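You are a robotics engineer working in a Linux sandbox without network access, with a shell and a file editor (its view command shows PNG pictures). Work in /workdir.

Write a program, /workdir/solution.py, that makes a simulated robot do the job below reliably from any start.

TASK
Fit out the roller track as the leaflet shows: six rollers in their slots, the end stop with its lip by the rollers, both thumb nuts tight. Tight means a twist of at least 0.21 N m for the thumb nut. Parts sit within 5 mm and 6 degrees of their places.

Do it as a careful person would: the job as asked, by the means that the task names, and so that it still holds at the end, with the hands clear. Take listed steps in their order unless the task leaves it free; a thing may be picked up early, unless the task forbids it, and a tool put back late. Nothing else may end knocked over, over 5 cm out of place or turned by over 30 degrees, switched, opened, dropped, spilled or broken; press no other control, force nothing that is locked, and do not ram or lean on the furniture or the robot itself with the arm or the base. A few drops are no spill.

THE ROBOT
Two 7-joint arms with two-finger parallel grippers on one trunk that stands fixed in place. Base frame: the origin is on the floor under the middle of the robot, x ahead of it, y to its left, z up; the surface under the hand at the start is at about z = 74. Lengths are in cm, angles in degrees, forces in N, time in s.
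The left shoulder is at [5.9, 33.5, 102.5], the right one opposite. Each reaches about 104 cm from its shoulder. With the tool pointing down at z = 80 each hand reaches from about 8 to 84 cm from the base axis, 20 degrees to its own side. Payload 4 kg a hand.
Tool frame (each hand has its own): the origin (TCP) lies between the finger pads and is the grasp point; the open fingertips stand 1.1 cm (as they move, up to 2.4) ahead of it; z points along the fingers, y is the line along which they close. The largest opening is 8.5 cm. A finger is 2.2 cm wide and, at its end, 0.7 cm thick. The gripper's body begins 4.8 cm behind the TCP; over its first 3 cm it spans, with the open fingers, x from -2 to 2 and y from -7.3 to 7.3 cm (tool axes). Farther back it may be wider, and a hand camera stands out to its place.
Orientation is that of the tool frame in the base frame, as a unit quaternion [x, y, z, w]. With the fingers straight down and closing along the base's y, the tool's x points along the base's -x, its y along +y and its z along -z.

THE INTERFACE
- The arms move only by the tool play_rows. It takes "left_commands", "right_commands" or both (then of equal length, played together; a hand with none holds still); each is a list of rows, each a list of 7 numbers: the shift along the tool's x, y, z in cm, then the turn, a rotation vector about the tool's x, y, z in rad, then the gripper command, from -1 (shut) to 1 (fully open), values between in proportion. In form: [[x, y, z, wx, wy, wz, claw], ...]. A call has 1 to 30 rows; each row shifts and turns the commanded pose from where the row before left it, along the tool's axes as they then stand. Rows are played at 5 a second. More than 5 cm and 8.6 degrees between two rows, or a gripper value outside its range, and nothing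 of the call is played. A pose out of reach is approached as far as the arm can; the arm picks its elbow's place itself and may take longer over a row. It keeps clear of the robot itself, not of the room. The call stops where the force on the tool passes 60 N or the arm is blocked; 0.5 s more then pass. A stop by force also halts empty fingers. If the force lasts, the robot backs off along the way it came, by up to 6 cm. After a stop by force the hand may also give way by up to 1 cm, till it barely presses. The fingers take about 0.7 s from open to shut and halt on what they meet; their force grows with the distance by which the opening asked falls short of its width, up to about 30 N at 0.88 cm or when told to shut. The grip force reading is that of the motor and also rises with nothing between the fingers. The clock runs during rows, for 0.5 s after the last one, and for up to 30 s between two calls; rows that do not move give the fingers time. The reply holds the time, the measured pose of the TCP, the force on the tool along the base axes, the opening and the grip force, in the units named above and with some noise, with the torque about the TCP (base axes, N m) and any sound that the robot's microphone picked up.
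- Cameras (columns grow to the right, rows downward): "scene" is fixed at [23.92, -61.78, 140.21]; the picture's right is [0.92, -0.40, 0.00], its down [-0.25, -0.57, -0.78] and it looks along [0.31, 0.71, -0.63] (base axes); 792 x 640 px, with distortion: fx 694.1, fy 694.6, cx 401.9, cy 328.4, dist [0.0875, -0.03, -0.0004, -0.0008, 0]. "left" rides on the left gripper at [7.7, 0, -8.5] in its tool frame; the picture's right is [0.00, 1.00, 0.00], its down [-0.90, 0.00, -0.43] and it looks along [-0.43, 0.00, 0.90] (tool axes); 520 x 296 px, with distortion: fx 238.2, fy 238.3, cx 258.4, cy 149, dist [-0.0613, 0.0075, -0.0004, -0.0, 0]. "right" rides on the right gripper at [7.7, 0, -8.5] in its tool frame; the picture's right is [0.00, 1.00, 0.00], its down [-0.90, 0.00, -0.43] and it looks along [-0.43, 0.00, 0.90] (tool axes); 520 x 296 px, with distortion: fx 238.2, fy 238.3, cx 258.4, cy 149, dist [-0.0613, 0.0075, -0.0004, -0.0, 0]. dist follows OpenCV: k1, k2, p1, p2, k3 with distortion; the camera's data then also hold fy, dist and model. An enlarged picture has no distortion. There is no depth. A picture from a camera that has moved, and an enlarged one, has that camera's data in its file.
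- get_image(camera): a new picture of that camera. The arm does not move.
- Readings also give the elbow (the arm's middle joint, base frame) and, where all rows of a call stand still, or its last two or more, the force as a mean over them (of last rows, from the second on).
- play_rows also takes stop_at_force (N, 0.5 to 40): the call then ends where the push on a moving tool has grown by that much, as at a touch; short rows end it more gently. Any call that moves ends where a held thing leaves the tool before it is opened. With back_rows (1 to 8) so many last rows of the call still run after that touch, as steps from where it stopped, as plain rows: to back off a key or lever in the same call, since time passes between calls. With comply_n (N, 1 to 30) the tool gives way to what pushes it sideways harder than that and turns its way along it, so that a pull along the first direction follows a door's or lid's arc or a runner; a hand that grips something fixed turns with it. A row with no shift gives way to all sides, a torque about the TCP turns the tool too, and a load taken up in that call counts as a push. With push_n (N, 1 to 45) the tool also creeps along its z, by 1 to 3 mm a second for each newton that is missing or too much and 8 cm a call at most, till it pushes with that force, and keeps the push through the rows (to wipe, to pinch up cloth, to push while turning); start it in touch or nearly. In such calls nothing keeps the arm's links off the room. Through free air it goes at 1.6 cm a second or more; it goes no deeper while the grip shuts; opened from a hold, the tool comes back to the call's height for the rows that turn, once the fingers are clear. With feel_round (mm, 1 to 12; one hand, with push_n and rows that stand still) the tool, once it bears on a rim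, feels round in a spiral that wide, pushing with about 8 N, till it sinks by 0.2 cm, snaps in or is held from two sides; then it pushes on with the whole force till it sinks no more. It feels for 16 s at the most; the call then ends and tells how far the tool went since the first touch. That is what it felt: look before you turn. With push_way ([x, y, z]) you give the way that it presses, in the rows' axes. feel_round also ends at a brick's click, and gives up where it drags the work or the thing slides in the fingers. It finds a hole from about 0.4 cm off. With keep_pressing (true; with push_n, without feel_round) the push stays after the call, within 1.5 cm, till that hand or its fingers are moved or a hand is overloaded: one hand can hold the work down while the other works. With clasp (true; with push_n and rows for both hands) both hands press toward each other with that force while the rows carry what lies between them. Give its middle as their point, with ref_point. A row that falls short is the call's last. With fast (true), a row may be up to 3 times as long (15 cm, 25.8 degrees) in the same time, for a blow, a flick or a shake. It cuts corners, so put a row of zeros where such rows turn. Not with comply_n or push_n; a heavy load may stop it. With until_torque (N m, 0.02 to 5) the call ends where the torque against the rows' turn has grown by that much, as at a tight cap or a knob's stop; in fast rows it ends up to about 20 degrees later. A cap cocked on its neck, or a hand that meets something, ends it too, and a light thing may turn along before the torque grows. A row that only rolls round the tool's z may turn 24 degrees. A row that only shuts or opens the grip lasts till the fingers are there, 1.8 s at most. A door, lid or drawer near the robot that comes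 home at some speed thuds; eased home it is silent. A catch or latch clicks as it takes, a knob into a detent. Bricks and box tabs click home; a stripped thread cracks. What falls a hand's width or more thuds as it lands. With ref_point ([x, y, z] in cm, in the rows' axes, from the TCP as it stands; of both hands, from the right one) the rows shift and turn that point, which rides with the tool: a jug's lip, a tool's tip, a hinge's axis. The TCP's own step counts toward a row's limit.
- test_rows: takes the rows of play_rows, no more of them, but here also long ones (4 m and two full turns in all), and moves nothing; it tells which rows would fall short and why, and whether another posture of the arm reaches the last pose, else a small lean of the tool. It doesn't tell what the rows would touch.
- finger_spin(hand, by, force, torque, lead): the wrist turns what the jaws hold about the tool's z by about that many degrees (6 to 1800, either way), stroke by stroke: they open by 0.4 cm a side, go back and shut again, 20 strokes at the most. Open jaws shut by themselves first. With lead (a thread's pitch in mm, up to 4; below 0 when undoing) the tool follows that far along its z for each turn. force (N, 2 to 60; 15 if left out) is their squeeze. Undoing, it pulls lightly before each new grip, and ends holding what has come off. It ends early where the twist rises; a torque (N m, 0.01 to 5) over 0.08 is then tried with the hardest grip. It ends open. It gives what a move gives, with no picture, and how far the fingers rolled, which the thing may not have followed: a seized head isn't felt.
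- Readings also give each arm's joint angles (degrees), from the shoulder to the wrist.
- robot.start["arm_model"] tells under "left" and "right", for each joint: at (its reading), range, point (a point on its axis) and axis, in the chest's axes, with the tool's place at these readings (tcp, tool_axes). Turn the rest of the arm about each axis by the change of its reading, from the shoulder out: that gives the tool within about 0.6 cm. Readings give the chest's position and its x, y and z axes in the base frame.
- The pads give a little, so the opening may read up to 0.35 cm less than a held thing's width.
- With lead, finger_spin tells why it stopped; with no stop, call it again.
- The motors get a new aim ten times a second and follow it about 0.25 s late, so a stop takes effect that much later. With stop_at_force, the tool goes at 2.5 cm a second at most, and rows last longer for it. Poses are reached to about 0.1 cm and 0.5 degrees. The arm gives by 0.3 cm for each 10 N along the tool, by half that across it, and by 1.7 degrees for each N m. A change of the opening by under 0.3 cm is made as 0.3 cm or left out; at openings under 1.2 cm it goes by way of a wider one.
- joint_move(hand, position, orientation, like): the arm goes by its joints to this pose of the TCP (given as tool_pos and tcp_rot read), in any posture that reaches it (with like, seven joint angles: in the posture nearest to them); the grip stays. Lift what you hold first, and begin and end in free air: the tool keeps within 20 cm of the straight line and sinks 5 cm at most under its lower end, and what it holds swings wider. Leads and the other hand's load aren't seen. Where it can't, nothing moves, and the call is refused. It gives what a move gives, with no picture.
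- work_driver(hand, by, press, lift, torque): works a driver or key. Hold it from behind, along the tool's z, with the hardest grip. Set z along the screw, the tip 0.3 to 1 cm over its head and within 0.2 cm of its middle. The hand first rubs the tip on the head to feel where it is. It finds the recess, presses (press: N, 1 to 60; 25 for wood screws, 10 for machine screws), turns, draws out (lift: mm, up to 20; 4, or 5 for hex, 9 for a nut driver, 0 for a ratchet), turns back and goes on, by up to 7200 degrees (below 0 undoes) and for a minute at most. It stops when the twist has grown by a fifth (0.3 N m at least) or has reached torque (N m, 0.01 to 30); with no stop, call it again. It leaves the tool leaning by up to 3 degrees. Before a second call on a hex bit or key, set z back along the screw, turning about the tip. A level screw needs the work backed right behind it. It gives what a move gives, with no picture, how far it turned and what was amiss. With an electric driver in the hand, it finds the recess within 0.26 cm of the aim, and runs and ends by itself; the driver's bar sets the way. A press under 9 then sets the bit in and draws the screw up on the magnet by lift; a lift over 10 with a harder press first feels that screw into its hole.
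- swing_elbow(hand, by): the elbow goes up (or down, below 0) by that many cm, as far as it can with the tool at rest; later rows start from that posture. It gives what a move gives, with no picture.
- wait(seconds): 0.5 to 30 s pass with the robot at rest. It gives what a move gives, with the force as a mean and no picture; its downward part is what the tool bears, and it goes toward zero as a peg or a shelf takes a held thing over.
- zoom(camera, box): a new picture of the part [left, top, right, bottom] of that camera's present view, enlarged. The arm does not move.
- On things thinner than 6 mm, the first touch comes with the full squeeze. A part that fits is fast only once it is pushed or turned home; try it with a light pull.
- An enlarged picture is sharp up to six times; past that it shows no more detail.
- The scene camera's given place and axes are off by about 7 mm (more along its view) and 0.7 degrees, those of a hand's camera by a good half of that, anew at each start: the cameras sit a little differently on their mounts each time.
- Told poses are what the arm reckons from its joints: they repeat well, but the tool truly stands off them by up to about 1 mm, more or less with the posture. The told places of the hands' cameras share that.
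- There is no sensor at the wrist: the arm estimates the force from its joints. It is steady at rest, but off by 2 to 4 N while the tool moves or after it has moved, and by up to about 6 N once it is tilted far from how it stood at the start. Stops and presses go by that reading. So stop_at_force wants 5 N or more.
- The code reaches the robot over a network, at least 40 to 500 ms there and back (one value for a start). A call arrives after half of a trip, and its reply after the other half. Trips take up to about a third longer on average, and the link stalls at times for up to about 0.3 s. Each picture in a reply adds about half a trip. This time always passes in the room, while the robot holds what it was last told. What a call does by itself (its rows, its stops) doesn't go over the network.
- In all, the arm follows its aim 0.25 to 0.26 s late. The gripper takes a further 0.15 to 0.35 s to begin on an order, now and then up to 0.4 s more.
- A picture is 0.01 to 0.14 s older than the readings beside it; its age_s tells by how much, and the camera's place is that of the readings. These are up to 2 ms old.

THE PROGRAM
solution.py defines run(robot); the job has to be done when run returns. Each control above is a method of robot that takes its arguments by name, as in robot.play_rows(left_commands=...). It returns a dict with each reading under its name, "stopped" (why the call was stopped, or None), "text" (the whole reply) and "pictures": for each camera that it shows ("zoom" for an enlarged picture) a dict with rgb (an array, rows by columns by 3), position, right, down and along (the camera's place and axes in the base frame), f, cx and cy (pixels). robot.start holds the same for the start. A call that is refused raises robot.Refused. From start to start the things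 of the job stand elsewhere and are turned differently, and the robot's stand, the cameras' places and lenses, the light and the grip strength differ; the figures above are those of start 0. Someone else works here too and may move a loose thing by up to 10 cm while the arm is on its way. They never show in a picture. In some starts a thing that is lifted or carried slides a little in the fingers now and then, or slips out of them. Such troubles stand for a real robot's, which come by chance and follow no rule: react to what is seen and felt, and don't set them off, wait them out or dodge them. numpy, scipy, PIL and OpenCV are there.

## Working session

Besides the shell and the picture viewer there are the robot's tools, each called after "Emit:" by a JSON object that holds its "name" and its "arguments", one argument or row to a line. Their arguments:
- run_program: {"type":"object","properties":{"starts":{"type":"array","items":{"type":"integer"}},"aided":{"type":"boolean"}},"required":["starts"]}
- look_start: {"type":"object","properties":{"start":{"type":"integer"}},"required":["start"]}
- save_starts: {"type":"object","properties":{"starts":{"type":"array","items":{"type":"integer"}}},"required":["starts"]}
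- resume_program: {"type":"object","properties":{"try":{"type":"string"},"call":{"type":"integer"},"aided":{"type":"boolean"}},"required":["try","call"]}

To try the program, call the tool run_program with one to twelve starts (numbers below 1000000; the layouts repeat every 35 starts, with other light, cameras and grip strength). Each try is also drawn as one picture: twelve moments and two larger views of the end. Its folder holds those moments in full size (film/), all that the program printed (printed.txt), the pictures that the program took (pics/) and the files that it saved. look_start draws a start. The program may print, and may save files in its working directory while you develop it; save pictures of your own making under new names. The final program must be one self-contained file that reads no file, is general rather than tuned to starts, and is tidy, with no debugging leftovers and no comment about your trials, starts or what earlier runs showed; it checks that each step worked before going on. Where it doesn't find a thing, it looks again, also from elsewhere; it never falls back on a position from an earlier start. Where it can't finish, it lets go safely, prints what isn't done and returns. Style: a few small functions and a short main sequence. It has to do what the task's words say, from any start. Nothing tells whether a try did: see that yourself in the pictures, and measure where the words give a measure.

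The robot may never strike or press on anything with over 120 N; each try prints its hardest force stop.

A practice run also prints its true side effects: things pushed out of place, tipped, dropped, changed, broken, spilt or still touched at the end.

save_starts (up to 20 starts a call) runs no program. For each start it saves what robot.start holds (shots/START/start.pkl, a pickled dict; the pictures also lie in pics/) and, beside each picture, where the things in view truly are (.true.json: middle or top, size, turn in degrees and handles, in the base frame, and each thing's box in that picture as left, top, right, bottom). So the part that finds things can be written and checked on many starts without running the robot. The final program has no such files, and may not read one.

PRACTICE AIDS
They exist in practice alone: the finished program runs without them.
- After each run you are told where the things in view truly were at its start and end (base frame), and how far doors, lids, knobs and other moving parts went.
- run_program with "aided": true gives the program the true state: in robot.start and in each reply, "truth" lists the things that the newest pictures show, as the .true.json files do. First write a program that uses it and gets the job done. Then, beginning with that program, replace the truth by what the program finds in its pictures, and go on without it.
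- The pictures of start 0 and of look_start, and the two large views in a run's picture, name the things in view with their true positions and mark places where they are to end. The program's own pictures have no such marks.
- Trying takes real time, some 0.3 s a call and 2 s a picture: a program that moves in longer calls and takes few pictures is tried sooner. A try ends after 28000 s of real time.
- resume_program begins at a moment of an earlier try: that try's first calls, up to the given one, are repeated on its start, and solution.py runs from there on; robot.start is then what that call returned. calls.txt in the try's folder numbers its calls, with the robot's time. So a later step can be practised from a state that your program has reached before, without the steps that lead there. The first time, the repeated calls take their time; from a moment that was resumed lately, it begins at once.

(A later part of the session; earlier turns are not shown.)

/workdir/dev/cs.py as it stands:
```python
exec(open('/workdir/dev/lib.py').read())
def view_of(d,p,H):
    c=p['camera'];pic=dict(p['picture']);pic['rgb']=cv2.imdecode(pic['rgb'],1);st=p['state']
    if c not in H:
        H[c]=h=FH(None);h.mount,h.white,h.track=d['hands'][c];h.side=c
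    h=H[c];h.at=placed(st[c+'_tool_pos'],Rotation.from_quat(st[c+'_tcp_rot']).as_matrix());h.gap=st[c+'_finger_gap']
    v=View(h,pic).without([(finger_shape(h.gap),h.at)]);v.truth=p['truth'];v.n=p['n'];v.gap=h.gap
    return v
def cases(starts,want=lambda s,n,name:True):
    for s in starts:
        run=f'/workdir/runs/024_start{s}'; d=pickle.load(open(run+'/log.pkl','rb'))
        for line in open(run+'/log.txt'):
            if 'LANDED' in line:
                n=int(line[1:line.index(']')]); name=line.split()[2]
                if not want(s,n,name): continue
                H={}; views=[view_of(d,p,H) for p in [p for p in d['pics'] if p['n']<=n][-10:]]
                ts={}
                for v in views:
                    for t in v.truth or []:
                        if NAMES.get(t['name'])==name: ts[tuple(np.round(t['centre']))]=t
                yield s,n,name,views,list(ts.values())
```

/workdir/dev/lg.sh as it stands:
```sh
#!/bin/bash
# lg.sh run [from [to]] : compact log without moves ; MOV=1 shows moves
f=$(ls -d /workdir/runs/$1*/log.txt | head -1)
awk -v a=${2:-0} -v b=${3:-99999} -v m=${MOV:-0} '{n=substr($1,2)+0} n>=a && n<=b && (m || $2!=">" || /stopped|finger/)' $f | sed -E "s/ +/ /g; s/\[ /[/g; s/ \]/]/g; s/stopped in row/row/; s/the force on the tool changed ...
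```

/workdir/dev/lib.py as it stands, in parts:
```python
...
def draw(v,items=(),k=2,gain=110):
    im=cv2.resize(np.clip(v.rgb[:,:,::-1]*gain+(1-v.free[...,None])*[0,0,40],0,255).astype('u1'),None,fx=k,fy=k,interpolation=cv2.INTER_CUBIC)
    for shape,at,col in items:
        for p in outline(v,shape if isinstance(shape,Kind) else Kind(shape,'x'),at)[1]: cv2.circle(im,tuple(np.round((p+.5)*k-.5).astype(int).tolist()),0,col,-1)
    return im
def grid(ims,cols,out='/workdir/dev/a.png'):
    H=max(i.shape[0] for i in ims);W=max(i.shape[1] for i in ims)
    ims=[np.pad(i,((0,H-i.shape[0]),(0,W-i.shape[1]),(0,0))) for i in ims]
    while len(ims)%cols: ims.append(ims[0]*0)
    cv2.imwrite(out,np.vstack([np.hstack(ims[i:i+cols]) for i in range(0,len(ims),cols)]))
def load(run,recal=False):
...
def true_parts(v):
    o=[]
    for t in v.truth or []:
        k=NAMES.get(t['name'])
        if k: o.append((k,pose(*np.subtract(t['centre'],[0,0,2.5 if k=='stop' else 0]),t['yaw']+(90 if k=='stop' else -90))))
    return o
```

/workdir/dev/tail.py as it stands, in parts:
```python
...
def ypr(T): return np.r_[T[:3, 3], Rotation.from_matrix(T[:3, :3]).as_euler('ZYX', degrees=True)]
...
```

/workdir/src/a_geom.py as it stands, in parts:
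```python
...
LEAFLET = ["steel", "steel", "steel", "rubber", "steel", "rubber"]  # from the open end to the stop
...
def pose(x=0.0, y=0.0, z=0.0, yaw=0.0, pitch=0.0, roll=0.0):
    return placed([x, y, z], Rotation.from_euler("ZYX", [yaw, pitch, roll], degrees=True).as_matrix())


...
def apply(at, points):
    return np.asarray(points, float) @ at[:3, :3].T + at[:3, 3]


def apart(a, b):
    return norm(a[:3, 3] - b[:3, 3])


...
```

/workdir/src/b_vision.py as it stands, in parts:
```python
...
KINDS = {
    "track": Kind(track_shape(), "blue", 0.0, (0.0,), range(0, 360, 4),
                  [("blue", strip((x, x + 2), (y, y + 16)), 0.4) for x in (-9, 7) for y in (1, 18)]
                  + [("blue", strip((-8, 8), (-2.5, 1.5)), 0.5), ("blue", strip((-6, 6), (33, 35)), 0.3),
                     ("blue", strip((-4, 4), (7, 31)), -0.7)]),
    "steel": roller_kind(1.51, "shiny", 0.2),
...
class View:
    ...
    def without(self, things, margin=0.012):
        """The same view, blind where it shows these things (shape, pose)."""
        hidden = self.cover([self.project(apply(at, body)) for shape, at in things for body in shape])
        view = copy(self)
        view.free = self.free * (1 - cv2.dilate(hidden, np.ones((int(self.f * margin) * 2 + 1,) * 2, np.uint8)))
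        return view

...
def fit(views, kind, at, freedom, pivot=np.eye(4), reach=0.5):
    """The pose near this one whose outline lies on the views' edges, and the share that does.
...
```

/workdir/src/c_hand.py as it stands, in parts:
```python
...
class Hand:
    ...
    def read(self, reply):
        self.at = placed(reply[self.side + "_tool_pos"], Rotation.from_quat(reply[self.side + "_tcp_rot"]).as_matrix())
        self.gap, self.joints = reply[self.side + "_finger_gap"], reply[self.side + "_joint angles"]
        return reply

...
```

Emit:
{"name": "run_program", "arguments": {
  "starts": [24,202,406,18,403,205],
  "aided": true
}}

```text
start 24: the program ran to its end; ended at 1251 s after 430 calls; force stops 0; side effects: none; picture: runs/038_start24/film.png
truly, at the start (base frame, cm): steel roller middle [77.0, -24.8, 76.3], turned 97.0 degrees; steel roller middle [62.3, 46.1, 76.3], turned 122.0 degrees; steel roller middle [77.7, -31.0, 76.3], turned 97.0 degrees; rubber roller middle [65.6, 40.8, 76.3], turned 122.0 degrees; steel roller middle [68.9, 35.6, 76.3], turned 122.0 degrees; rubber roller middle [76.3, -18.7, 76.3], turned 97.0 degrees; end stop middle [84.7, 19.8, 76.5], turned -1.0 degrees; thumb nut middle [71.7, 13.9, 74.8], turned 104.0 degrees; thumb nut middle [69.7, 7.9, 74.8], turned -134.0 degrees; roller board middle [65.6, 40.8, 74.6], turned -58.0 degrees
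truly, at the end (base frame, cm): steel roller middle [70.1, 13.0, 78.0], turned 90.0 degrees; steel roller middle [70.1, 18.0, 78.0], turned 90.0 degrees; steel roller middle [69.9, 3.0, 78.0], turned 90.0 degrees; rubber roller middle [70.2, 8.0, 78.0], turned 90.0 degrees; steel roller middle [70.0, 23.0, 78.0], turned 90.0 degrees; rubber roller middle [70.0, -2.0, 78.0], turned 90.0 degrees; end stop middle [69.9, -8.9, 81.5], turned -90.0 degrees; thumb nut middle [62.4, -8.8, 80.2], turned 47.0 degrees; thumb nut middle [77.6, -8.8, 80.2], turned -176.0 degrees; tape hub middle [65.3, -40.6, 76.4], turned 90.0 degrees; tape hub middle [65.3, -51.4, 76.4], turned 90.0 degrees; roller board middle [65.6, 40.8, 74.6], turned -58.0 degrees; address label middle [64.6, 62.5, 81.5], turned -90.0 degrees; teal mailer right inner wall middle [47.3, 69.2, 74.1], turned to 0.0 degrees (shut 90.0, open 0.0); teal mailer right wall top middle [47.3, 72.4, 74.1], turned to 0.0 degrees (shut 90.0, open 0.0); hub board middle [70.0, -46.0, 74.6], turned -90.0 degrees
truly, parts that move: teal mailer right inner wall turns from 90 (shut) to 0 (open) degrees: 0 at the start, 0 to 0 on the way, 0 at the end; teal mailer right wall top turns from 90 (shut) to 0 (open) degrees: 0 at the start, 0 to 0 on the way, 0 at the end; teal mailer right front ear turns from 90 (shut) to 0 (open) degrees: -0 at the start, -0 to -0 on the way, -0 at the end; teal mailer right outer wall turns from 90 (shut) to 0 (open) degrees: -0 at the start, -0 to -0 on the way, -0 at the end; teal mailer right back ear turns from 90 (shut) to 0 (open) degrees: 0 at the start, 0 to 0 on the way, 0 at the end; teal mailer right lid wing turns from 90 (shut) to 0 (open) degrees: 0 at the start, 0 to 0 on the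 way, 0 at the end
Looking again for the rubber step: the part does not go in

start 202: the program ran to its end; ended at 960 s after 287 calls; force stops 0; side effects: none; picture: runs/038_start202/film.png
truly, at the start (base frame, cm): steel roller middle [61.5, -17.8, 76.3], turned 66.0 degrees; steel roller middle [56.5, 50.7, 76.3], turned 99.0 degrees; steel roller middle [59.0, -23.5, 76.3], turned 66.0 degrees; rubber roller middle [57.5, 44.6, 76.3], turned 99.0 degrees; steel roller middle [58.5, 38.5, 76.3], turned 99.0 degrees; rubber roller middle [63.9, -12.2, 76.3], turned 66.0 degrees; end stop middle [72.1, 32.7, 76.5], turned -2.0 degrees; thumb nut middle [58.1, 5.4, 74.8], turned -177.0 degrees; thumb nut middle [59.8, 13.5, 74.8], turned -57.0 degrees; roller board middle [61.5, -17.8, 74.6], turned -114.0 degrees; tape hub middle [55.3, -35.6, 76.4], turned 90.0 degrees; roller board middle [57.5, 44.6, 74.6], turned -81.0 degrees; hub board middle [60.0, -41.0, 74.6], turned -90.0 degrees
truly, at the end (base frame, cm): steel roller middle [60.0, 18.0, 78.0], turned 90.0 degrees; steel roller middle [60.0, 23.0, 78.0], turned 90.0 degrees; steel roller middle [60.0, 8.0, 78.0], turned 90.0 degrees; rubber roller middle [60.0, 13.0, 78.0], turned 90.0 degrees; steel roller middle [60.1, 28.0, 78.0], turned 90.0 degrees; rubber roller middle [60.0, 3.1, 78.0], turned 90.0 degrees; end stop middle [60.1, -3.9, 81.5], turned -90.0 degrees; thumb nut middle [52.4, -3.8, 80.2], turned 140.0 degrees; thumb nut middle [67.6, -3.8, 80.2], turned -101.0 degrees; tape hub middle [55.3, -46.4, 76.4], turned 90.0 degrees; tape hub middle [55.3, -35.6, 76.4], turned 90.0 degrees; roller board middle [57.5, 44.6, 74.6], turned -81.0 degrees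; hub board middle [60.0, -41.0, 74.6], turned -90.0 degrees; tape hub middle [64.7, -41.0, 76.4], turned 90.0 degrees; address label middle [54.5, 67.5, 81.5], turned -90.0 degrees; triple tape dispenser middle [61.5, -62.0, 78.6], turned -90.0 degrees
truly, parts that move: teal mailer right inner wall turns from 90 (shut) to 0 (open) degrees: 0 at the start, 0 to 0 on the way, 0 at the end; teal mailer right wall top turns from 90 (shut) to 0 (open) degrees: 0 at the start, 0 to 0 on the way, 0 at the end
Looking again for the stop step: the part is not where it was

start 406: the program ran to its end; ended at 864 s after 246 calls; force stops 0; side effects: none; picture: runs/038_start406/film.png
truly, at the start (base frame, cm): steel roller middle [49.8, -33.3, 76.3], turned 99.0 degrees; steel roller middle [56.8, 35.4, 76.3], turned 95.0 degrees; steel roller middle [50.8, -39.4, 76.3], turned 99.0 degrees; rubber roller middle [57.3, 29.2, 76.3], turned 95.0 degrees; steel roller middle [57.8, 23.1, 76.3], turned 95.0 degrees; rubber roller middle [48.8, -27.1, 76.3], turned 99.0 degrees; end stop middle [74.4, 5.2, 76.5], turned -3.0 degrees; thumb nut middle [57.1, -6.8, 74.8], turned 96.0 degrees; thumb nut middle [73.2, -14.1, 74.8], turned -125.0 degrees; roller board middle [49.8, -33.3, 74.6], turned -81.0 degrees; roller board middle [57.3, 29.2, 74.6], turned -85.0 degrees
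truly, at the end (base frame, cm): steel roller middle [60.0, 3.0, 78.0], turned 90.0 degrees; steel roller middle [60.1, 8.0, 78.0], turned 90.0 degrees; steel roller middle [60.0, -7.0, 78.0], turned 90.0 degrees; rubber roller middle [60.0, -12.0, 78.0], turned 90.0 degrees; steel roller middle [60.0, 13.0, 78.0], turned 90.0 degrees; rubber roller middle [59.9, -2.0, 78.0], turned 90.0 degrees; end stop middle [59.9, -18.9, 81.5], turned -90.0 degrees; thumb nut middle [52.4, -18.8, 80.2], turned 164.0 degrees; address label middle [54.6, 52.5, 81.5], turned -90.0 degrees; roller board middle [49.8, -33.3, 74.6], turned -81.0 degrees; tape hub middle [55.3, -50.6, 76.4], turned 90.0 degrees; teal mailer right inner wall middle [37.3, 59.2, 74.1], turned to 0.0 degrees (shut 90.0, open 0.0); label feeder middle [58.6, 52.5, 77.7], turned -90.0 degrees; teal mailer right wall top middle [37.3, 62.4, 74.1], turned to 0.0 degrees (shut 90.0, open 0.0); roller board middle [57.3, 29.2, 74.6], turned -85.0 degrees; tape hub middle [55.3, -61.4, 76.4], turned 90.0 degrees
truly, parts that move: teal mailer right inner wall turns from 90 (shut) to 0 (open) degrees: 0 at the start, 0 to 0 on the way, 0 at the end; teal mailer right lid wing turns from 90 (shut) to 0 (open) degrees: 0 at the start, 0 to 0 on the way, 0 at the end; teal mailer right wall top turns from 90 (shut) to 0 (open) degrees: 0 at the start, 0 to 0 on the way, 0 at the end

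start 18: the program ran to its end; ended at 453 s after 145 calls; force stops 0; side effects: none; picture: runs/038_start18/film.png
truly, at the start (base frame, cm): steel roller middle [56.7, -13.4, 76.3], turned 79.0 degrees; steel roller middle [59.5, 54.9, 76.3], turned 65.0 degrees; steel roller middle [55.6, -19.5, 76.3], turned 79.0 degrees; rubber roller middle [56.9, 49.3, 76.3], turned 65.0 degrees; steel roller middle [54.3, 43.7, 76.3], turned 65.0 degrees; rubber roller middle [57.9, -7.3, 76.3], turned 79.0 degrees; end stop middle [75.0, 34.5, 76.5], turned -4.0 degrees; thumb nut middle [62.6, 16.7, 74.8], turned -70.0 degrees; thumb nut middle [76.2, 8.1, 74.8], turned 145.0 degrees; roller board middle [56.9, 49.3, 74.6], turned -115.0 degrees; roller board middle [56.7, -13.4, 74.6], turned -101.0 degrees; address label middle [54.6, 72.5, 81.5], turned -90.0 degrees; tape hub middle [55.3, -30.6, 76.4], turned 90.0 degrees; label feeder middle [58.6, 72.5, 77.7], turned -90.0 degrees
truly, at the end (base frame, cm): steel roller middle [56.7, -13.4, 76.3], turned 79.0 degrees; steel roller middle [59.5, 54.9, 76.3], turned 65.0 degrees; steel roller middle [55.6, -19.5, 76.3], turned 79.0 degrees; rubber roller middle [56.9, 49.3, 76.3], turned 65.0 degrees; steel roller middle [54.3, 43.7, 76.3], turned 65.0 degrees; rubber roller middle [57.9, -7.3, 76.3], turned 79.0 degrees; end stop middle [75.0, 34.5, 76.5], turned -4.0 degrees; thumb nut middle [56.3, 7.5, 74.8], turned 47.0 degrees; thumb nut middle [76.2, 8.1, 74.8], turned 145.0 degrees; roller board middle [56.7, -13.4, 74.6], turned -101.0 degrees; roller track leaflet middle [90.5, 17.7, 87.3], turned -91.0 degrees; roller board middle [56.9, 49.3, 74.6], turned -115.0 degrees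; address label middle [54.6, 72.5, 81.5], turned -90.0 degrees; tape hub middle [55.3, -30.6, 76.4], turned 90.0 degrees; label feeder middle [58.6, 72.5, 77.7], turned -90.0 degrees
Looking again for the steel step: the hand was stopped on its way
Looking again for the steel step: the grip missed the part
Looking again for the steel step: no such part is in sight and within reach
Looking again for the steel step: no such part is in sight and within reach
Traceback (most recent call last):
  File "solution.py", line 1098, in run
    _run(LOG)
    ~~~~^^^^^
  File "solution.py", line 1018, in run
    job.fit_part(place)
    ~~~~~~~~~~~~^^^^^^^
  File "solution.py", line 1005, in fit_part
    if self.bring(place):
       ~~~~~~~~~~^^^^^^^
  File "solution.py", line 1079, in _limited
    if j.setbacks >= 4 or LOG.n > 260 + _LIMIT: raise RuntimeError('too many setbacks')
                                                ^^^^^^^^^^^^^^^^^^^^^^^^^^^^^^^^^^^^^^^
RuntimeError: too many setbacks

start 403: the program ran to its end; ended at 869 s after 250 calls; force stops 0; side effects: none; picture: runs/038_start403/film.png
truly, at the start (base frame, cm): steel roller middle [56.7, -13.4, 76.3], turned 79.0 degrees; steel roller middle [59.5, 55.0, 76.3], turned 65.0 degrees; steel roller middle [55.6, -19.5, 76.3], turned 79.0 degrees; rubber roller middle [56.9, 49.3, 76.3], turned 65.0 degrees; steel roller middle [54.3, 43.7, 76.3], turned 65.0 degrees; rubber roller middle [57.9, -7.3, 76.3], turned 79.0 degrees; end stop middle [75.0, 34.6, 76.5], turned -4.0 degrees; thumb nut middle [62.6, 16.8, 74.8], turned -70.0 degrees; thumb nut middle [76.2, 8.2, 74.8], turned 145.0 degrees; roller board middle [56.9, 49.3, 74.6], turned -115.0 degrees; roller board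 middle [56.7, -13.4, 74.6], turned -101.0 degrees; tape hub middle [55.3, -30.6, 76.4], turned 90.0 degrees; address label middle [54.5, 72.5, 81.5], turned -90.0 degrees
truly, at the end (base frame, cm): steel roller middle [60.1, 23.0, 78.0], turned 90.0 degrees; steel roller middle [60.0, 28.0, 78.0], turned 90.0 degrees; steel roller middle [60.1, 13.0, 78.0], turned 90.0 degrees; rubber roller middle [60.1, 18.0, 78.0], turned 90.0 degrees; steel roller middle [60.0, 33.0, 78.0], turned 90.0 degrees; rubber roller middle [60.1, 8.0, 78.0], turned 90.0 degrees; end stop middle [60.0, 1.1, 81.5], turned -90.0 degrees; thumb nut middle [67.6, 1.2, 80.2], turned -113.0 degrees; thumb nut middle [52.4, 1.2, 80.2], turned -116.0 degrees; tape hub middle [55.3, -41.4, 76.4], turned 90.0 degrees; tape hub middle [55.3, -30.6, 76.4], turned 90.0 degrees; roller board middle [56.9, 49.3, 74.6], turned -115.0 degrees; hub board middle [60.0, -36.0, 74.6], turned -90.0 degrees; triple tape dispenser middle [61.5, -57.0, 78.6], turned -90.0 degrees; tape hub middle [64.7, -36.0, 76.4], turned 90.0 degrees; address label middle [54.5, 72.5, 81.5], turned -90.0 degrees

start 205: the program ran to its end; ended at 876 s after 251 calls; force stops 0; side effects: none; picture: runs/038_start205/film.png
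truly, at the start (base frame, cm): steel roller middle [53.5, -23.0, 76.3], turned 98.0 degrees; steel roller middle [56.2, 46.2, 76.3], turned 106.0 degrees; steel roller middle [54.3, -29.1, 76.3], turned 98.0 degrees; rubber roller middle [57.9, 40.2, 76.3], turned 106.0 degrees; steel roller middle [59.6, 34.3, 76.3], turned 106.0 degrees; rubber roller middle [52.6, -16.8, 76.3], turned 98.0 degrees; end stop middle [73.7, 22.8, 76.5], turned 4.0 degrees; thumb nut middle [58.1, 8.0, 74.8], turned -43.0 degrees; thumb nut middle [74.4, -3.2, 74.8], turned -8.0 degrees; roller board middle [53.5, -23.0, 74.6], turned -82.0 degrees; tape hub middle [55.3, -40.6, 76.4], turned 90.0 degrees; roller board middle [57.9, 40.2, 74.6], turned -74.0 degrees; hub board middle [60.0, -46.0, 74.6], turned -90.0 degrees; tape hub middle [64.7, -46.0, 76.4], turned 90.0 degrees; tape hub middle [55.3, -51.4, 76.4], turned 90.0 degrees
truly, at the end (base frame, cm): steel roller middle [60.1, 13.0, 78.0], turned 90.0 degrees; steel roller middle [60.0, 18.1, 78.0], turned 90.0 degrees; steel roller middle [60.1, 3.0, 78.0], turned 90.0 degrees; rubber roller middle [59.9, 8.0, 78.0], turned 90.0 degrees; steel roller middle [60.1, 23.0, 78.0], turned 90.0 degrees; rubber roller middle [60.1, -2.0, 78.0], turned 90.0 degrees; end stop middle [60.0, -8.8, 81.5], turned -90.0 degrees; thumb nut middle [67.6, -8.8, 80.2], turned -116.0 degrees; thumb nut middle [52.4, -8.8, 80.2], turned -36.0 degrees; tape hub middle [55.3, -40.6, 76.4], turned 90.0 degrees; tape hub middle [55.3, -51.4, 76.4], turned 90.0 degrees; address label middle [54.5, 62.5, 81.5], turned -90.0 degrees; roller board middle [57.9, 40.3, 74.6], turned -74.0 degrees; hub board middle [60.0, -46.0, 74.6], turned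 -90.0 degrees; roller board middle [53.5, -23.0, 74.6], turned -82.0 degrees; tape hub middle [64.7, -46.0, 76.4], turned 90.0 degrees
truly, parts that move: teal mailer right inner wall turns from 90 (shut) to 0 (open) degrees: 0 at the start, 0 to 0 on the way, 0 at the end; teal mailer right lid wing turns from 90 (shut) to 0 (open) degrees: 0 at the start, 0 to 0 on the way, 0 at the end; teal mailer right wall top turns from 90 (shut) to 0 (open) degrees: 0 at the start, 0 to 0 on the way, 0 at the end
```

```bash
cd /workdir && MOV=1 W=330 dev/lg.sh 038_start18 26 96
```

```text
[27] > play_r r 10 t=70.6 [60.56 11.06 88.44 -179.66 -.23 -.23] gap 8.51 F [.9, 1.0, .7] Tz -.07 q7 -33.7 
[28] survey track [60. 1.15 74. -.07 . .] mounts [.02 .31 .34 .19] [.03 .17 -.42 .19] cpu 78
[28] loose steel [56.7 -13.4 76.3 169.5 .] steel [54.3 43.7 76.3 154.8 -.] steel [5.550e+01 -1.950e+01 7.630e+01 1.689e+02 -1.000e-01] steel [59.6 55. 76.3 155.8 -.] rubber [57.9 -7.3 76.3 169.3 -.] rubber [56.9 49.4 76.3 155.1 .] stop [75.1 34.6 74. 86.2 .] nut [62.7 16.7 74.8 . .] nut [76.2 8.1 74.8 . .]
[28] PLAN nut left aside cost 11.9 take [63. 17. 77. 165. . .] give [46. 4. 77. 150. . .]
[29] > play_r l 2 t=102.6 [38.09 42.01 100.08 89.92 .24 .08] gap 4.52 F [.7, -1.6, .7] Tz .02 q7 108.0 
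[30] > play_r r 21 t=107.7 [38.1 -42.04 99.91 -89.84 .24 -.08] gap 8.51 F [1.0, -1.0, .2] Tz -.04 q7 107.9 
[31] > play_r l 16 t=111.6 [62.8 16.71 85.02 164.94 -.34 .05] gap 4.52 F [.5, .1, -.8] Tz -.04 q7 13.2 
[32] measure nut [62.63 16.78 74.81 . . .] sh 1.00 [1. 1.] ERR [.03 .08 .01] .0 true [62.6, 16.7, 74.8] tilt 0
[33] > play_r l 11 {saf: 10} t=115.5 [62.62 16.73 78.56 165.05 .23 -.03] gap 4.52 F [-.6, .3, .1] Tz .11 q7 14.2 
[34] measure nut [62.78 16.65 75. . . .] sh 1.00 [1. 1.] ERR [.18 -.05 .2] .0 true [62.6, 16.7, 74.8] tilt 0
[35] > play_r l 4 {saf: 10} t=117.4 [62.68 16.66 76.99 164.94 .02 .11] gap 4.52 F [1.7, -.2, -.5] Tz -.04 q7 14.8 
[36] > play_r l 2 t=119.4 [62.68 16.65 77.02 164.94 0 .] gap 3.0 F [1.8, -.2, -.7] Tz -.03 q7 14.8 
[36] gripping nut gap 3.0 ERR [.06 .01 .] .0 true [62.6, 16.7, 74.8] tilt 0
[37] > play_r l 14 t=121.7 [52.6 9.36 88.57 155.99 -.14 -.09] gap 1.35 F [1.8, -1.1, .3] Tz .12 q7 10.8 {'stopped': 'row 9 (left hand): the held thing left the tool; the commanded pose is now the measured one', 'heard': 'thud', 'stopped in row 9 (left hand)': 'the held thing left the tool; the commanded pose is now the measured 
[37] SETBACK in travel the hand was stopped on its way
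[37] SETBACK in set_down the hand was stopped on its way
[38] > play_r l 11 t=124.6 [62.67 16.69 83.97 164.94 .13 .1] gap .0 F [3.2, -.3, 1.2] Tz .13 q7 12.3 
[39] > play_r l 19 {saf: 12} t=129.1 [62.7 16.66 77.02 164.94 -.34 .05] gap .0 F [2.4, -.8, .4] Tz .04 q7 15.2 
[40] > play_r l 2 t=130.6 [62.7 16.66 77.01 164.94 -.34 .05] gap 1.19 F [2.4, -.9, .3] Tz .03 q7 15.2 
[41] > play_r l 9 t=133.1 [62.67 16.63 88.54 164.94 -.34 .05] gap 1.19 F [1.3, 1.3, .4] Tz .1 q7 11.9 
[42] > play_r l 2 t=135.0 [62.67 16.63 88.51 164.94 -.34 .05] gap 8.51 F [1.3, 1.3, .4] Tz .11 q7 11.9 
[43] > play_r l 25 t=140.7 [50.75 21.67 99.99 15.06 .13 -.1] gap 8.51 F [3.0, -.1, 1.1] Tz -.04 q7 146.9 
[45] > play_r l 16 t=144.9 [60.88 44.65 98.04 89.84 -.08 -.24] gap 8.51 F [1.5, -.1, -1.2] Tz -.06 q7 106.6 
[47] > play_r l 13 t=148.5 [60.7 20.67 95.99 89.92 .08 .24] gap 8.51 F [2.0, -.8, .8] Tz .1 q7 81.2 
[49] > play_r l 21 t=153.7 [63.81 32.73 98. 180. -.12 -24.96] gap 8.51 F [2.6, -1.6, -1.5] Tz .09 q7 18.3 
[51] > play_r l 11 t=156.9 [63.68 19.67 88.52 180. .11 -.23] gap 8.51 F [2.2, .6, -2.5] Tz .0 q7 1.3 
[53] > play_r r 2 t=158.3 [38.08 -42.03 99.91 -89.84 .24 -.08] gap 8.51 F [.0, .5, -1.2] Tz -.16 q7 107.9 
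[54] > play_r l 18 t=162.6 [38.15 42.08 100.05 89.68 .08 .24] gap 8.51 F [1.0, -2.4, -1.5] Tz .08 q7 108.7 
[55] > play_r r 21 t=167.6 [50.72 12.62 99.94 -15.17 -.08 .24] gap 8.51 F [2.5, -2.0, .3] Tz -.17 q7 114.4 
[57] > play_r r 16 t=171.8 [60.78 -10.4 98.13 -89.84 .08 -.08] gap 8.51 F [.1, .9, .0] Tz -.11 q7 66.5 
[59] > play_r r 12 t=175.2 [57.86 11.07 95.96 -90.32 . .] gap 8.51 F [1.2, .5, .7] Tz -.24 q7 49.0 
[61] > play_r r 21 t=180.5 [63.73 1.61 98.03 -179.88 -.09 -25.07] gap 8.51 F [.1, .6, 1.7] Tz -.01 q7 -33.0 
[63] > play_r r 10 t=183.6 [60.25 11.69 88.47 180. . -.11] gap 8.51 F [.9, .7, .1] Tz -.25 q7 -36.4 
[64] survey track [60. 1.15 74. -.07 . .] mounts [.02 .31 .34 .19] [.03 .17 -.42 .19] cpu 153
[64] loose steel [56.7 -13.4 76.3 169.7 -.] steel [5.43e+01 4.39e+01 7.63e+01 1.55e+02 -1.00e-01] steel [5.970e+01 5.530e+01 7.630e+01 1.554e+02 1.000e-01] steel [55.5 -19.5 76.3 169.2 .] rubber [57.9 -7.3 76.3 169.1 -.] rubber [57.1 49.4 76.3 155.4 .] stop [75.1 34.6 74. 86.2 -.] nut [76.2 8.2 74.9 . .] nut [57.1 8.5 74.8 . .]
[64] PLAN nut left aside cost 18.8 take [58. 10. 77. 60. -35. 20.] give [45. 6. 78. -75. -39. -10.]
[65] > play_r l 2 t=215.6 [38.15 42.08 100.05 89.68 .08 .24] gap 4.52 F [2.3, 1.0, 1.2] Tz .03 q7 108.7 
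[66] > play_r r 21 t=220.7 [37.81 -41.93 99.98 -90.08 .08 -.08] gap 8.51 F [.0, .5, 1.1] Tz -.06 q7 103.9 
[67] > play_r l 17 t=224.8 [60.52 14.42 82.97 60.28 -34.76 19.83] gap 4.52 F [-.5, -2.6, -1.7] Tz -.04 q7 128.8 
[68] measure nut [57.18 8.51 74.8 . . 180.] sh .88 [.88 .88] ERR [.08 .01 .] .0 true [57.1, 8.5, 74.8] tilt 180
[69] > play_r l 11 {saf: 10} t=228.7 [58.48 10.76 78.08 59.73 -34.53 20.22] gap 4.52 F [.8, -1.6, .2] Tz -.07 q7 131.2 
[70] measure nut [57.19 8.54 74.91 . . 180.] sh .94 [.94 .94] ERR [.09 .04 .11] .0 true [57.1, 8.5, 74.8] tilt 180
[71] > play_r l 4 {saf: 10} t=230.5 [57.98 9.95 76.98 59.73 -34.53 20.22] gap 4.52 F [.9, -1.2, -.4] Tz -.03 q7 131.5 
[72] > play_r l 2 t=232.8 [58.09 10.01 77.16 60.28 -34.71 19.73] gap .0 F [.5, .2, 3.6] Tz .06 q7 131.4 
[72] SETBACK in pick the grip missed the part
[73] > play_r l 2 t=234.3 [58. 9.92 77.06 60.17 -34.76 19.87] gap 1.19 F [.0, -.7, .1] Tz .04 q7 131.4 
[74] > play_r l 9 t=236.8 [57.96 9.85 88.48 60.17 -34.76 19.87] gap 1.19 F [-.1, -.8, -1.5] Tz -.23 q7 124.7 
[75] > play_r l 2 t=238.9 [58.02 9.94 88.46 60.28 -34.76 19.83] gap 8.51 F [1.0, -2.0, -1.1] Tz -.38 q7 124.7 
[76] > play_r l 17 t=243.0 [51.37 26.94 99.99 15.06 -.2 -.26] gap 8.51 F [.8, -1.2, -.1] Tz .06 q7 157.4 
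[78] > play_r l 16 t=247.2 [61.48 49.8 98.01 89.6 .08 -.08] gap 8.51 F [-.4, 1.1, -.5] Tz -.06 q7 114.8 
[80] > play_r l 13 t=250.9 [61.37 25.87 95.94 90.16 .32 .32] gap 8.51 F [.7, .1, -.4] Tz -.09 q7 90.6 
[82] > play_r l 21 t=256.1 [64.4 37.87 98. 179.77 -.17 -25.07] gap 8.51 F [2.1, -1.9, -.2] Tz .04 q7 32.9 
[84] > play_r l 11 t=259.3 [64.36 24.83 88.48 -179.77 -.11 -.23] gap 8.51 F [2.3, -.2, 1.3] Tz .04 q7 11.2 
[86] > play_r r 2 t=260.7 [37.84 -41.92 99.96 -90.08 .08 -.08] gap 8.51 F [1.1, .9, .8] Tz .0 q7 103.8 
[87] > play_r l 18 t=265.0 [38.11 42.11 100.08 89.84 . .16] gap 8.51 F [.4, -.8, -1.5] Tz -.04 q7 110.2 
[88] > play_r r 19 t=269.5 [51.43 7.36 99.97 -15.51 -.07 .36] gap 8.51 F [.9, .5, -.1] Tz -.1 q7 110.8 
[90] > play_r r 16 t=273.9 [61.46 -15.57 98. -89.84 .24 -.24] gap 8.51 F [.5, 1.1, -.1] Tz .01 q7 64.9 
[92] > play_r r 12 t=277.4 [60.4 7.77 95.87 -90. -.08 .08] gap 8.51 F [.7, -1.1, .3] Tz .0 q7 50.1 
[94] > play_r r 21 t=282.6 [64.29 -3.57 98.09 179.88 -.03 -25.07] gap 8.51 F [-.3, .2, .4] Tz -.22 q7 -37.8 
[96] > play_r r 10 t=285.9 [62.84 8.31 88.45 179.89 -.23 .] gap 8.51 F [-.4, -.4, -.2] Tz .02 q7 -35.9 
```

```bash
cd /workdir && grep -n "SETBACK" runs/038_start24/log.txt | head; W=250 dev/lg.sh 038_start24 120 270 | grep -v "^\[[0-9]*\] measure"
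```

```text
233:[221] SETBACK in set_down the part does not go in
[120] sight steel slip [-.08 . -.01 .1 .06 -.01] goal [-.04 -.03 . .06] miss [-.05 .04 2.89 -.04] sh [.84 .82 .84 .49] ERR [-.04 .01 -.01] .1 true [70.1, 12.9, 80.9] tilt 90
[126] sight steel slip [-.05 -.01 -.01 -.14 .07 .01] goal [-.01 .02 . .06] miss [-.08 .01 -.02 .3] sh [.82 .82 .82 .37] ERR [.01 -.01 -.02] -.0 true [70.1, 13.0, 78.0] tilt 90
[129] released steel off [-.05 -.05 -.04 .17 .01 .] ERR [-.01 .03 -.04] .0 true [70.1, 13.0, 78.0] tilt 90
[129] PLAN steel right final cost 16.7 take [77. -31. 78. -174. 1. -8.] give [70. 3. 80. 180. 0 -8.]
[136] gripping steel gap 2.93 ERR [.03 .07 -.04] -.2 true [77.7, -31.0, 76.3] tilt 90
[138] sight steel slip [-.07 0 0 -.1 .1 -.] goal [0 .07 . .07] miss [.23 .04 8.8 .12] sh [.88 .88 .67 .63] ERR [-.01 .02 .] .1 true [69.8, 3.0, 86.8] tilt 90
[140] sight steel slip [-.07 0 -.02 -.12 .07 -.01] goal [-.02 -.02 . .06] miss [-.02 -.05 2.99 .09] sh [.81 .89 .73 .63] ERR [.02 .02 -.01] .1 true [70.0, 3.0, 81.0] tilt 90
[144] sight steel slip [-.06 . -.02 -.12 -.09 -.] goal [-.01 -.04 . .09] miss [.07 -.08 -.02 -.06] sh [.8 .81 .66 .56] ERR [.05 .03 -.02] -.1 true [69.9, 3.0, 78.0] tilt 90
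[147] released steel off [.06 -.09 -.02 .18 -.03 -.] ERR [.06 .07 -.02] .1 true [69.9, 3.0, 78.0] tilt 90
[147] PLAN rubber left final cost 15.2 take [66. 41. 78. -148. 0 .] give [70. 8. 80. 180. . .]
[155] gripping rubber gap 3.04 ERR [.09 .01 .09] -.2 true [65.6, 40.8, 76.3] tilt 90
[157] sight rubber slip [-.04 -.02 0 .06 .08 -.] goal [.05 -.19 . -.05] miss [-.06 -.17 8.67 .08] sh [.73 .73 .73 .76] ERR [.04 -.04 .17] .4 true [70.1, 8.0, 86.5] tilt 90
[159] sight rubber slip [-.04 0 -.01 .02 .06 -.] goal [.01 -.24 . -.13] miss [-.06 -.12 3.01 .06] sh [.76 .76 .76 .64] ERR [. -.04 .21] -.1 true [70.1, 7.9, 80.8] tilt 90
[164] > play_r l 12 {saf: 7} t=349.9 [70.17 7.88 80.35 179.89 .23 -.] gap 3.04 F [-.4, 2.2, -.3] Tz .03 q7 -23.2 {'stopped': "row 10 (left hand): F was asked; the commanded pose now lies on the row's line, as far along as the tool got", 'stopped in r
[165] sight rubber slip [-.03 -.01 -.02 -.02 -.01 -.] goal [.02 -.29 . -.11] miss [-.08 -.2 .76 -.01] sh [.78 .78 .78 .58] ERR [.04 -.01 .16] -.1 true [70.1, 7.9, 78.6] tilt 90
[168] sight rubber slip [-.03 0 . .04 .06 -.] goal [0 -.29 . -.08] miss [. .02 2.94 .06] sh [.78 .77 .78 .61] ERR [.03 -.02 .14] -.2 true [70.0, 7.7, 80.8] tilt 90
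[173] > play_r l 13 {saf: 7} t=362.2 [69.95 7.83 80.42 -180. .23 .11] gap 3.04 F [-.3, 2.3, -.5] Tz .29 q7 -23.4 {'stopped': "row 10 (left hand): F was asked; the commanded pose now lies on the row's line, as far along as the tool got", 'stopped in r
[174] sight rubber slip [-.03 -.02 -.02 .02 . -.] goal [.01 -.28 . -.12] miss [.12 -.15 .82 -.11] sh [.79 .79 .79 .58] ERR [.02 -.05 .22] -.0 true [69.9, 7.9, 78.6] tilt 90
[177] sight rubber slip [-.03 0 0 .07 .03 -.] goal [.01 -.31 . -.09] miss [-.01 -.05 2.92 -.08] sh [.77 .76 .77 .55] ERR [.05 -.08 .22] -.1 true [70.0, 7.8, 80.7] tilt 90
[182] > play_r l 12 {saf: 7} t=374.2 [69.96 7.86 80.35 -179.89 -.11 .23] gap 3.04 F [.1, 1.7, -2.8] Tz .21 q7 -23.2 {'stopped': "row 10 (left hand): F was asked; the commanded pose now lies on the row's line, as far along as the tool got", 'stopped i
[183] sight rubber slip [-.03 -.02 -.02 .04 -.12 -.] goal [.03 -.27 . -.1] miss [.15 -.16 .76 -.35] sh [.81 .8 .81 .6] ERR [.02 -.02 .16] .1 true [69.9, 7.9, 78.6] tilt 91
[186] sight rubber slip [-.02 0 . .04 .06 -.] goal [.02 -.27 . -.09] miss [.02 . 2.99 .4] sh [.87 .9 .87 .62] ERR [.04 -.09 .19] -.0 true [70.0, 7.8, 80.8] tilt 90
[188] > play_r l 12 {saf: 7} t=382.9 [70.33 7.79 80.53 -179.89 -.11 -.11] gap 3.04 F [-.2, 2.6, .9] Tz .14 q7 -23.1 {'stopped': "row 10 (left hand): F was asked; the commanded pose now lies on the row's line, as far along as the tool got", 'stopped i
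[189] sight rubber slip [-.02 -.01 -.02 .08 -.12 -.] goal [.01 -.31 . -.11] miss [-.26 -.12 .93 -.01] sh [.86 .86 .86 .58] ERR [.01 -.1 .23] .0 true [70.3, 7.9, 78.7] tilt 90
[192] sight rubber slip [-.03 -.01 0 .02 -.03 -.] goal [.01 -.26 . -.09] miss [.07 .07 2.91 -.03] sh [.81 .83 .81 .69] ERR [.08 -.04 .11] -.4 true [69.9, 7.7, 80.8] tilt 90
[197] > play_r l 13 {saf: 7} t=395.1 [70.07 7.86 80.43 -180. .46 -.34] gap 3.04 F [1.4, 2.3, .1] Tz .14 q7 -23.3 {'stopped': "row 10 (left hand): F was asked; the commanded pose now lies on the row's line, as far along as the tool got", 'stopped in r
[198] sight rubber slip [-.04 0 -.02 .08 -.12 -.] goal [.01 -.29 . -.08] miss [.02 -.18 .83 .22] sh [.77 .78 .77 .58] ERR [.03 -.03 .23] -.1 true [70.0, 7.9, 78.6] tilt 90
[201] sight rubber slip [-.04 -.01 0 .05 -.01 -.] goal [.01 -.25 . -.09] miss [.04 .06 2.9 .1] sh [.86 .81 .86 .69] ERR [.01 -.03 .1] -.1 true [70.0, 7.7, 80.8] tilt 90
[204] > play_r l 12 {saf: 7} t=404.8 [70.22 7.81 80.47 -180. .34 -.23] gap 3.04 F [.4, 1.0, .3] Tz .14 q7 -23.2 {'stopped': "row 9 (left hand): F was asked; the commanded pose now lies on the row's line, as far along as the tool got", 'stopped in row
[205] sight rubber slip [-.05 0 -.03 . -.09 -.] goal [. -.31 . -.13] miss [-.14 -.15 .89 .14] sh [.85 .88 .85 .57] ERR [.08 -.08 .19] -.0 true [70.1, 7.9, 78.7] tilt 90
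[208] sight rubber slip [-.04 -.02 -.03 .04 -.1 -.01] goal [-.01 -.27 . -.09] miss [-.02 .01 2.97 .01] sh [.81 .88 .81 .61] ERR [.05 0 .17] -.0 true [70.0, 7.7, 80.8] tilt 90
[213] > play_r l 13 {saf: 7} t=417.0 [69.78 7.87 80.28 179.89 .46 -.34] gap 3.04 F [2.2, 1.4, -2.3] Tz .11 q7 -23.3 {'stopped': "row 10 (left hand): F was asked; the commanded pose now lies on the row's line, as far along as the tool got", 'stopped i
[214] sight rubber slip [-.04 -.01 -.02 .05 -.23 -.] goal [.01 -.3 . -.11] miss [.31 -.21 .69 .12] sh [.76 .79 .76 .57] ERR [.04 -.11 .19] -.2 true [69.7, 8.0, 78.5] tilt 90
[217] sight rubber slip [-.03 -.01 -.02 .05 -.15 -.01] goal [. -.29 . -.08] miss [-.01 . 2.97 -.15] sh [.82 .87 .82 .68] ERR [.04 -.11 .17] -.3 true [70.0, 7.8, 80.8] tilt 90
[219] > play_r l 13 {saf: 7} t=424.8 [70.4 7.68 82.08 179.89 -.23 -.46] gap 3.04 F [-2.3, -.3, 1.6] Tz .31 q7 -22.7 {'stopped': "row 5 (left hand): F was asked; the commanded pose now lies on the row's line, as far along as the tool got", 'stopped in
[220] sight rubber slip [-.03 -.02 -.01 .01 .02 -.] goal [.07 -.29 . -.05] miss [-.28 0 2.48 .48] sh [.78 .78 .78 .58] ERR [.09 -.01 .18] -.1 true [70.3, 7.7, 80.3] tilt 90
[221] SETBACK in set_down the part does not go in
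[249] survey track [70. -8.82 74. -.13 . .] mounts [.05 .22 .11 .14] [-.25 -.26 .55 -.49] cpu 136
[249] loose rubber [65.7 40.9 76.3 32.1 .] rubber [76.3 -18.5 76.3 5.9 .] stop [84.9 19.8 74. 88.8 -.] nut [55.6 -5.9 74.9 . .] nut [55.5 -11.9 74.9 . .]
[249] PLAN rubber left final cost 15.7 take [65. 41. 78. -148. 4. -7.] give [70. 8. 80. 180. 0 -8.]
[257] gripping rubber gap 3.04 ERR [.06 -.02 .05] -.0 true [65.6, 40.9, 76.3] tilt 90
[259] sight rubber slip [.02 . -.04 .14 .1 -.] goal [.09 -.12 . -.06] miss [.22 -.15 8.84 .37] sh [.92 .92 .92 .75] ERR [. .02 .04] -.4 true [69.9, 8.0, 86.8] tilt 90
[261] sight rubber slip [.04 -.01 -.05 .1 0 -.] goal [.12 -.26 . -.08] miss [.01 -.13 3.02 -.21] sh [.85 .83 .85 .52] ERR [.15 -.04 .12] -.3 true [70.0, 7.9, 80.9] tilt 90
[266] > play_r l 13 {saf: 7} t=555.8 [69.9 7.79 80.58 180. .11 -8.02] gap 3.04 F [.5, 2.1, 1.4] Tz .39 q7 -32.0 {'stopped': "row 10 (left hand): F was asked; the commanded pose now lies on the row's line, as far along as the tool got", 'stopped in ro
[267] sight rubber slip [.01 0 -.06 .12 .16 -.] goal [.06 -.29 . -.09] miss [-.03 -.1 .92 .19] sh [.81 .85 .81 .55] ERR [.03 0 .12] -.1 true [70.1, 7.8, 78.8] tilt 90
[270] sight rubber slip [.03 . -.06 .11 .09 -.] goal [.11 -.28 . -.06] miss [.13 .05 3.02 .] sh [.87 .88 .87 .53] ERR [.11 -.05 .12] -.5 true [69.9, 7.7, 80.9] tilt 90
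```

```bash
cd /workdir; cat > dev/t70.py <<'E'
exec(open('/workdir/dev/cs.py').read())
def get(run,ns):
    d=pickle.load(open(glob.glob(f'/workdir/runs/{run}*/log.pkl')[0],'rb'));H={}
    return [view_of(d,p,H) for p in d['pics'] if p['n'] in ns]
ims=[]
for v in get('038_start24',(159,165)):
    T=pose(70,-8.8,74); parts=[(KINDS[k].shape,at) for k,at in true_parts(v) if k in LEAFLET]
    w=v.without(parts); held=min(parts,key=lambda p:apart(p[1],v.tool))[1]
    near=pose(*apply(inv(T),held[:3,3]))
    f,sh=fit([w],KINDS['track'],v.hand.track,[.1,.1,0,0,0,.1],near,.3); print(ypr(f),sh)
    ims.append(draw(w,[(KINDS['track'],T,(0,255,0)),(KINDS['track'],f,(0,0,255))],2,200))
for v in get('038_start18',(68,70)): ims.append(draw(v,[],2,170))
grid(ims,2)
E
python3 dev/t70.py
```

```text
[69.97 -9.06 74.   -0.26  0.    0.  ] 0.648854961832061
[69.99 -9.1  74.   -0.23  0.    0.  ] 0.5819672131147541
```

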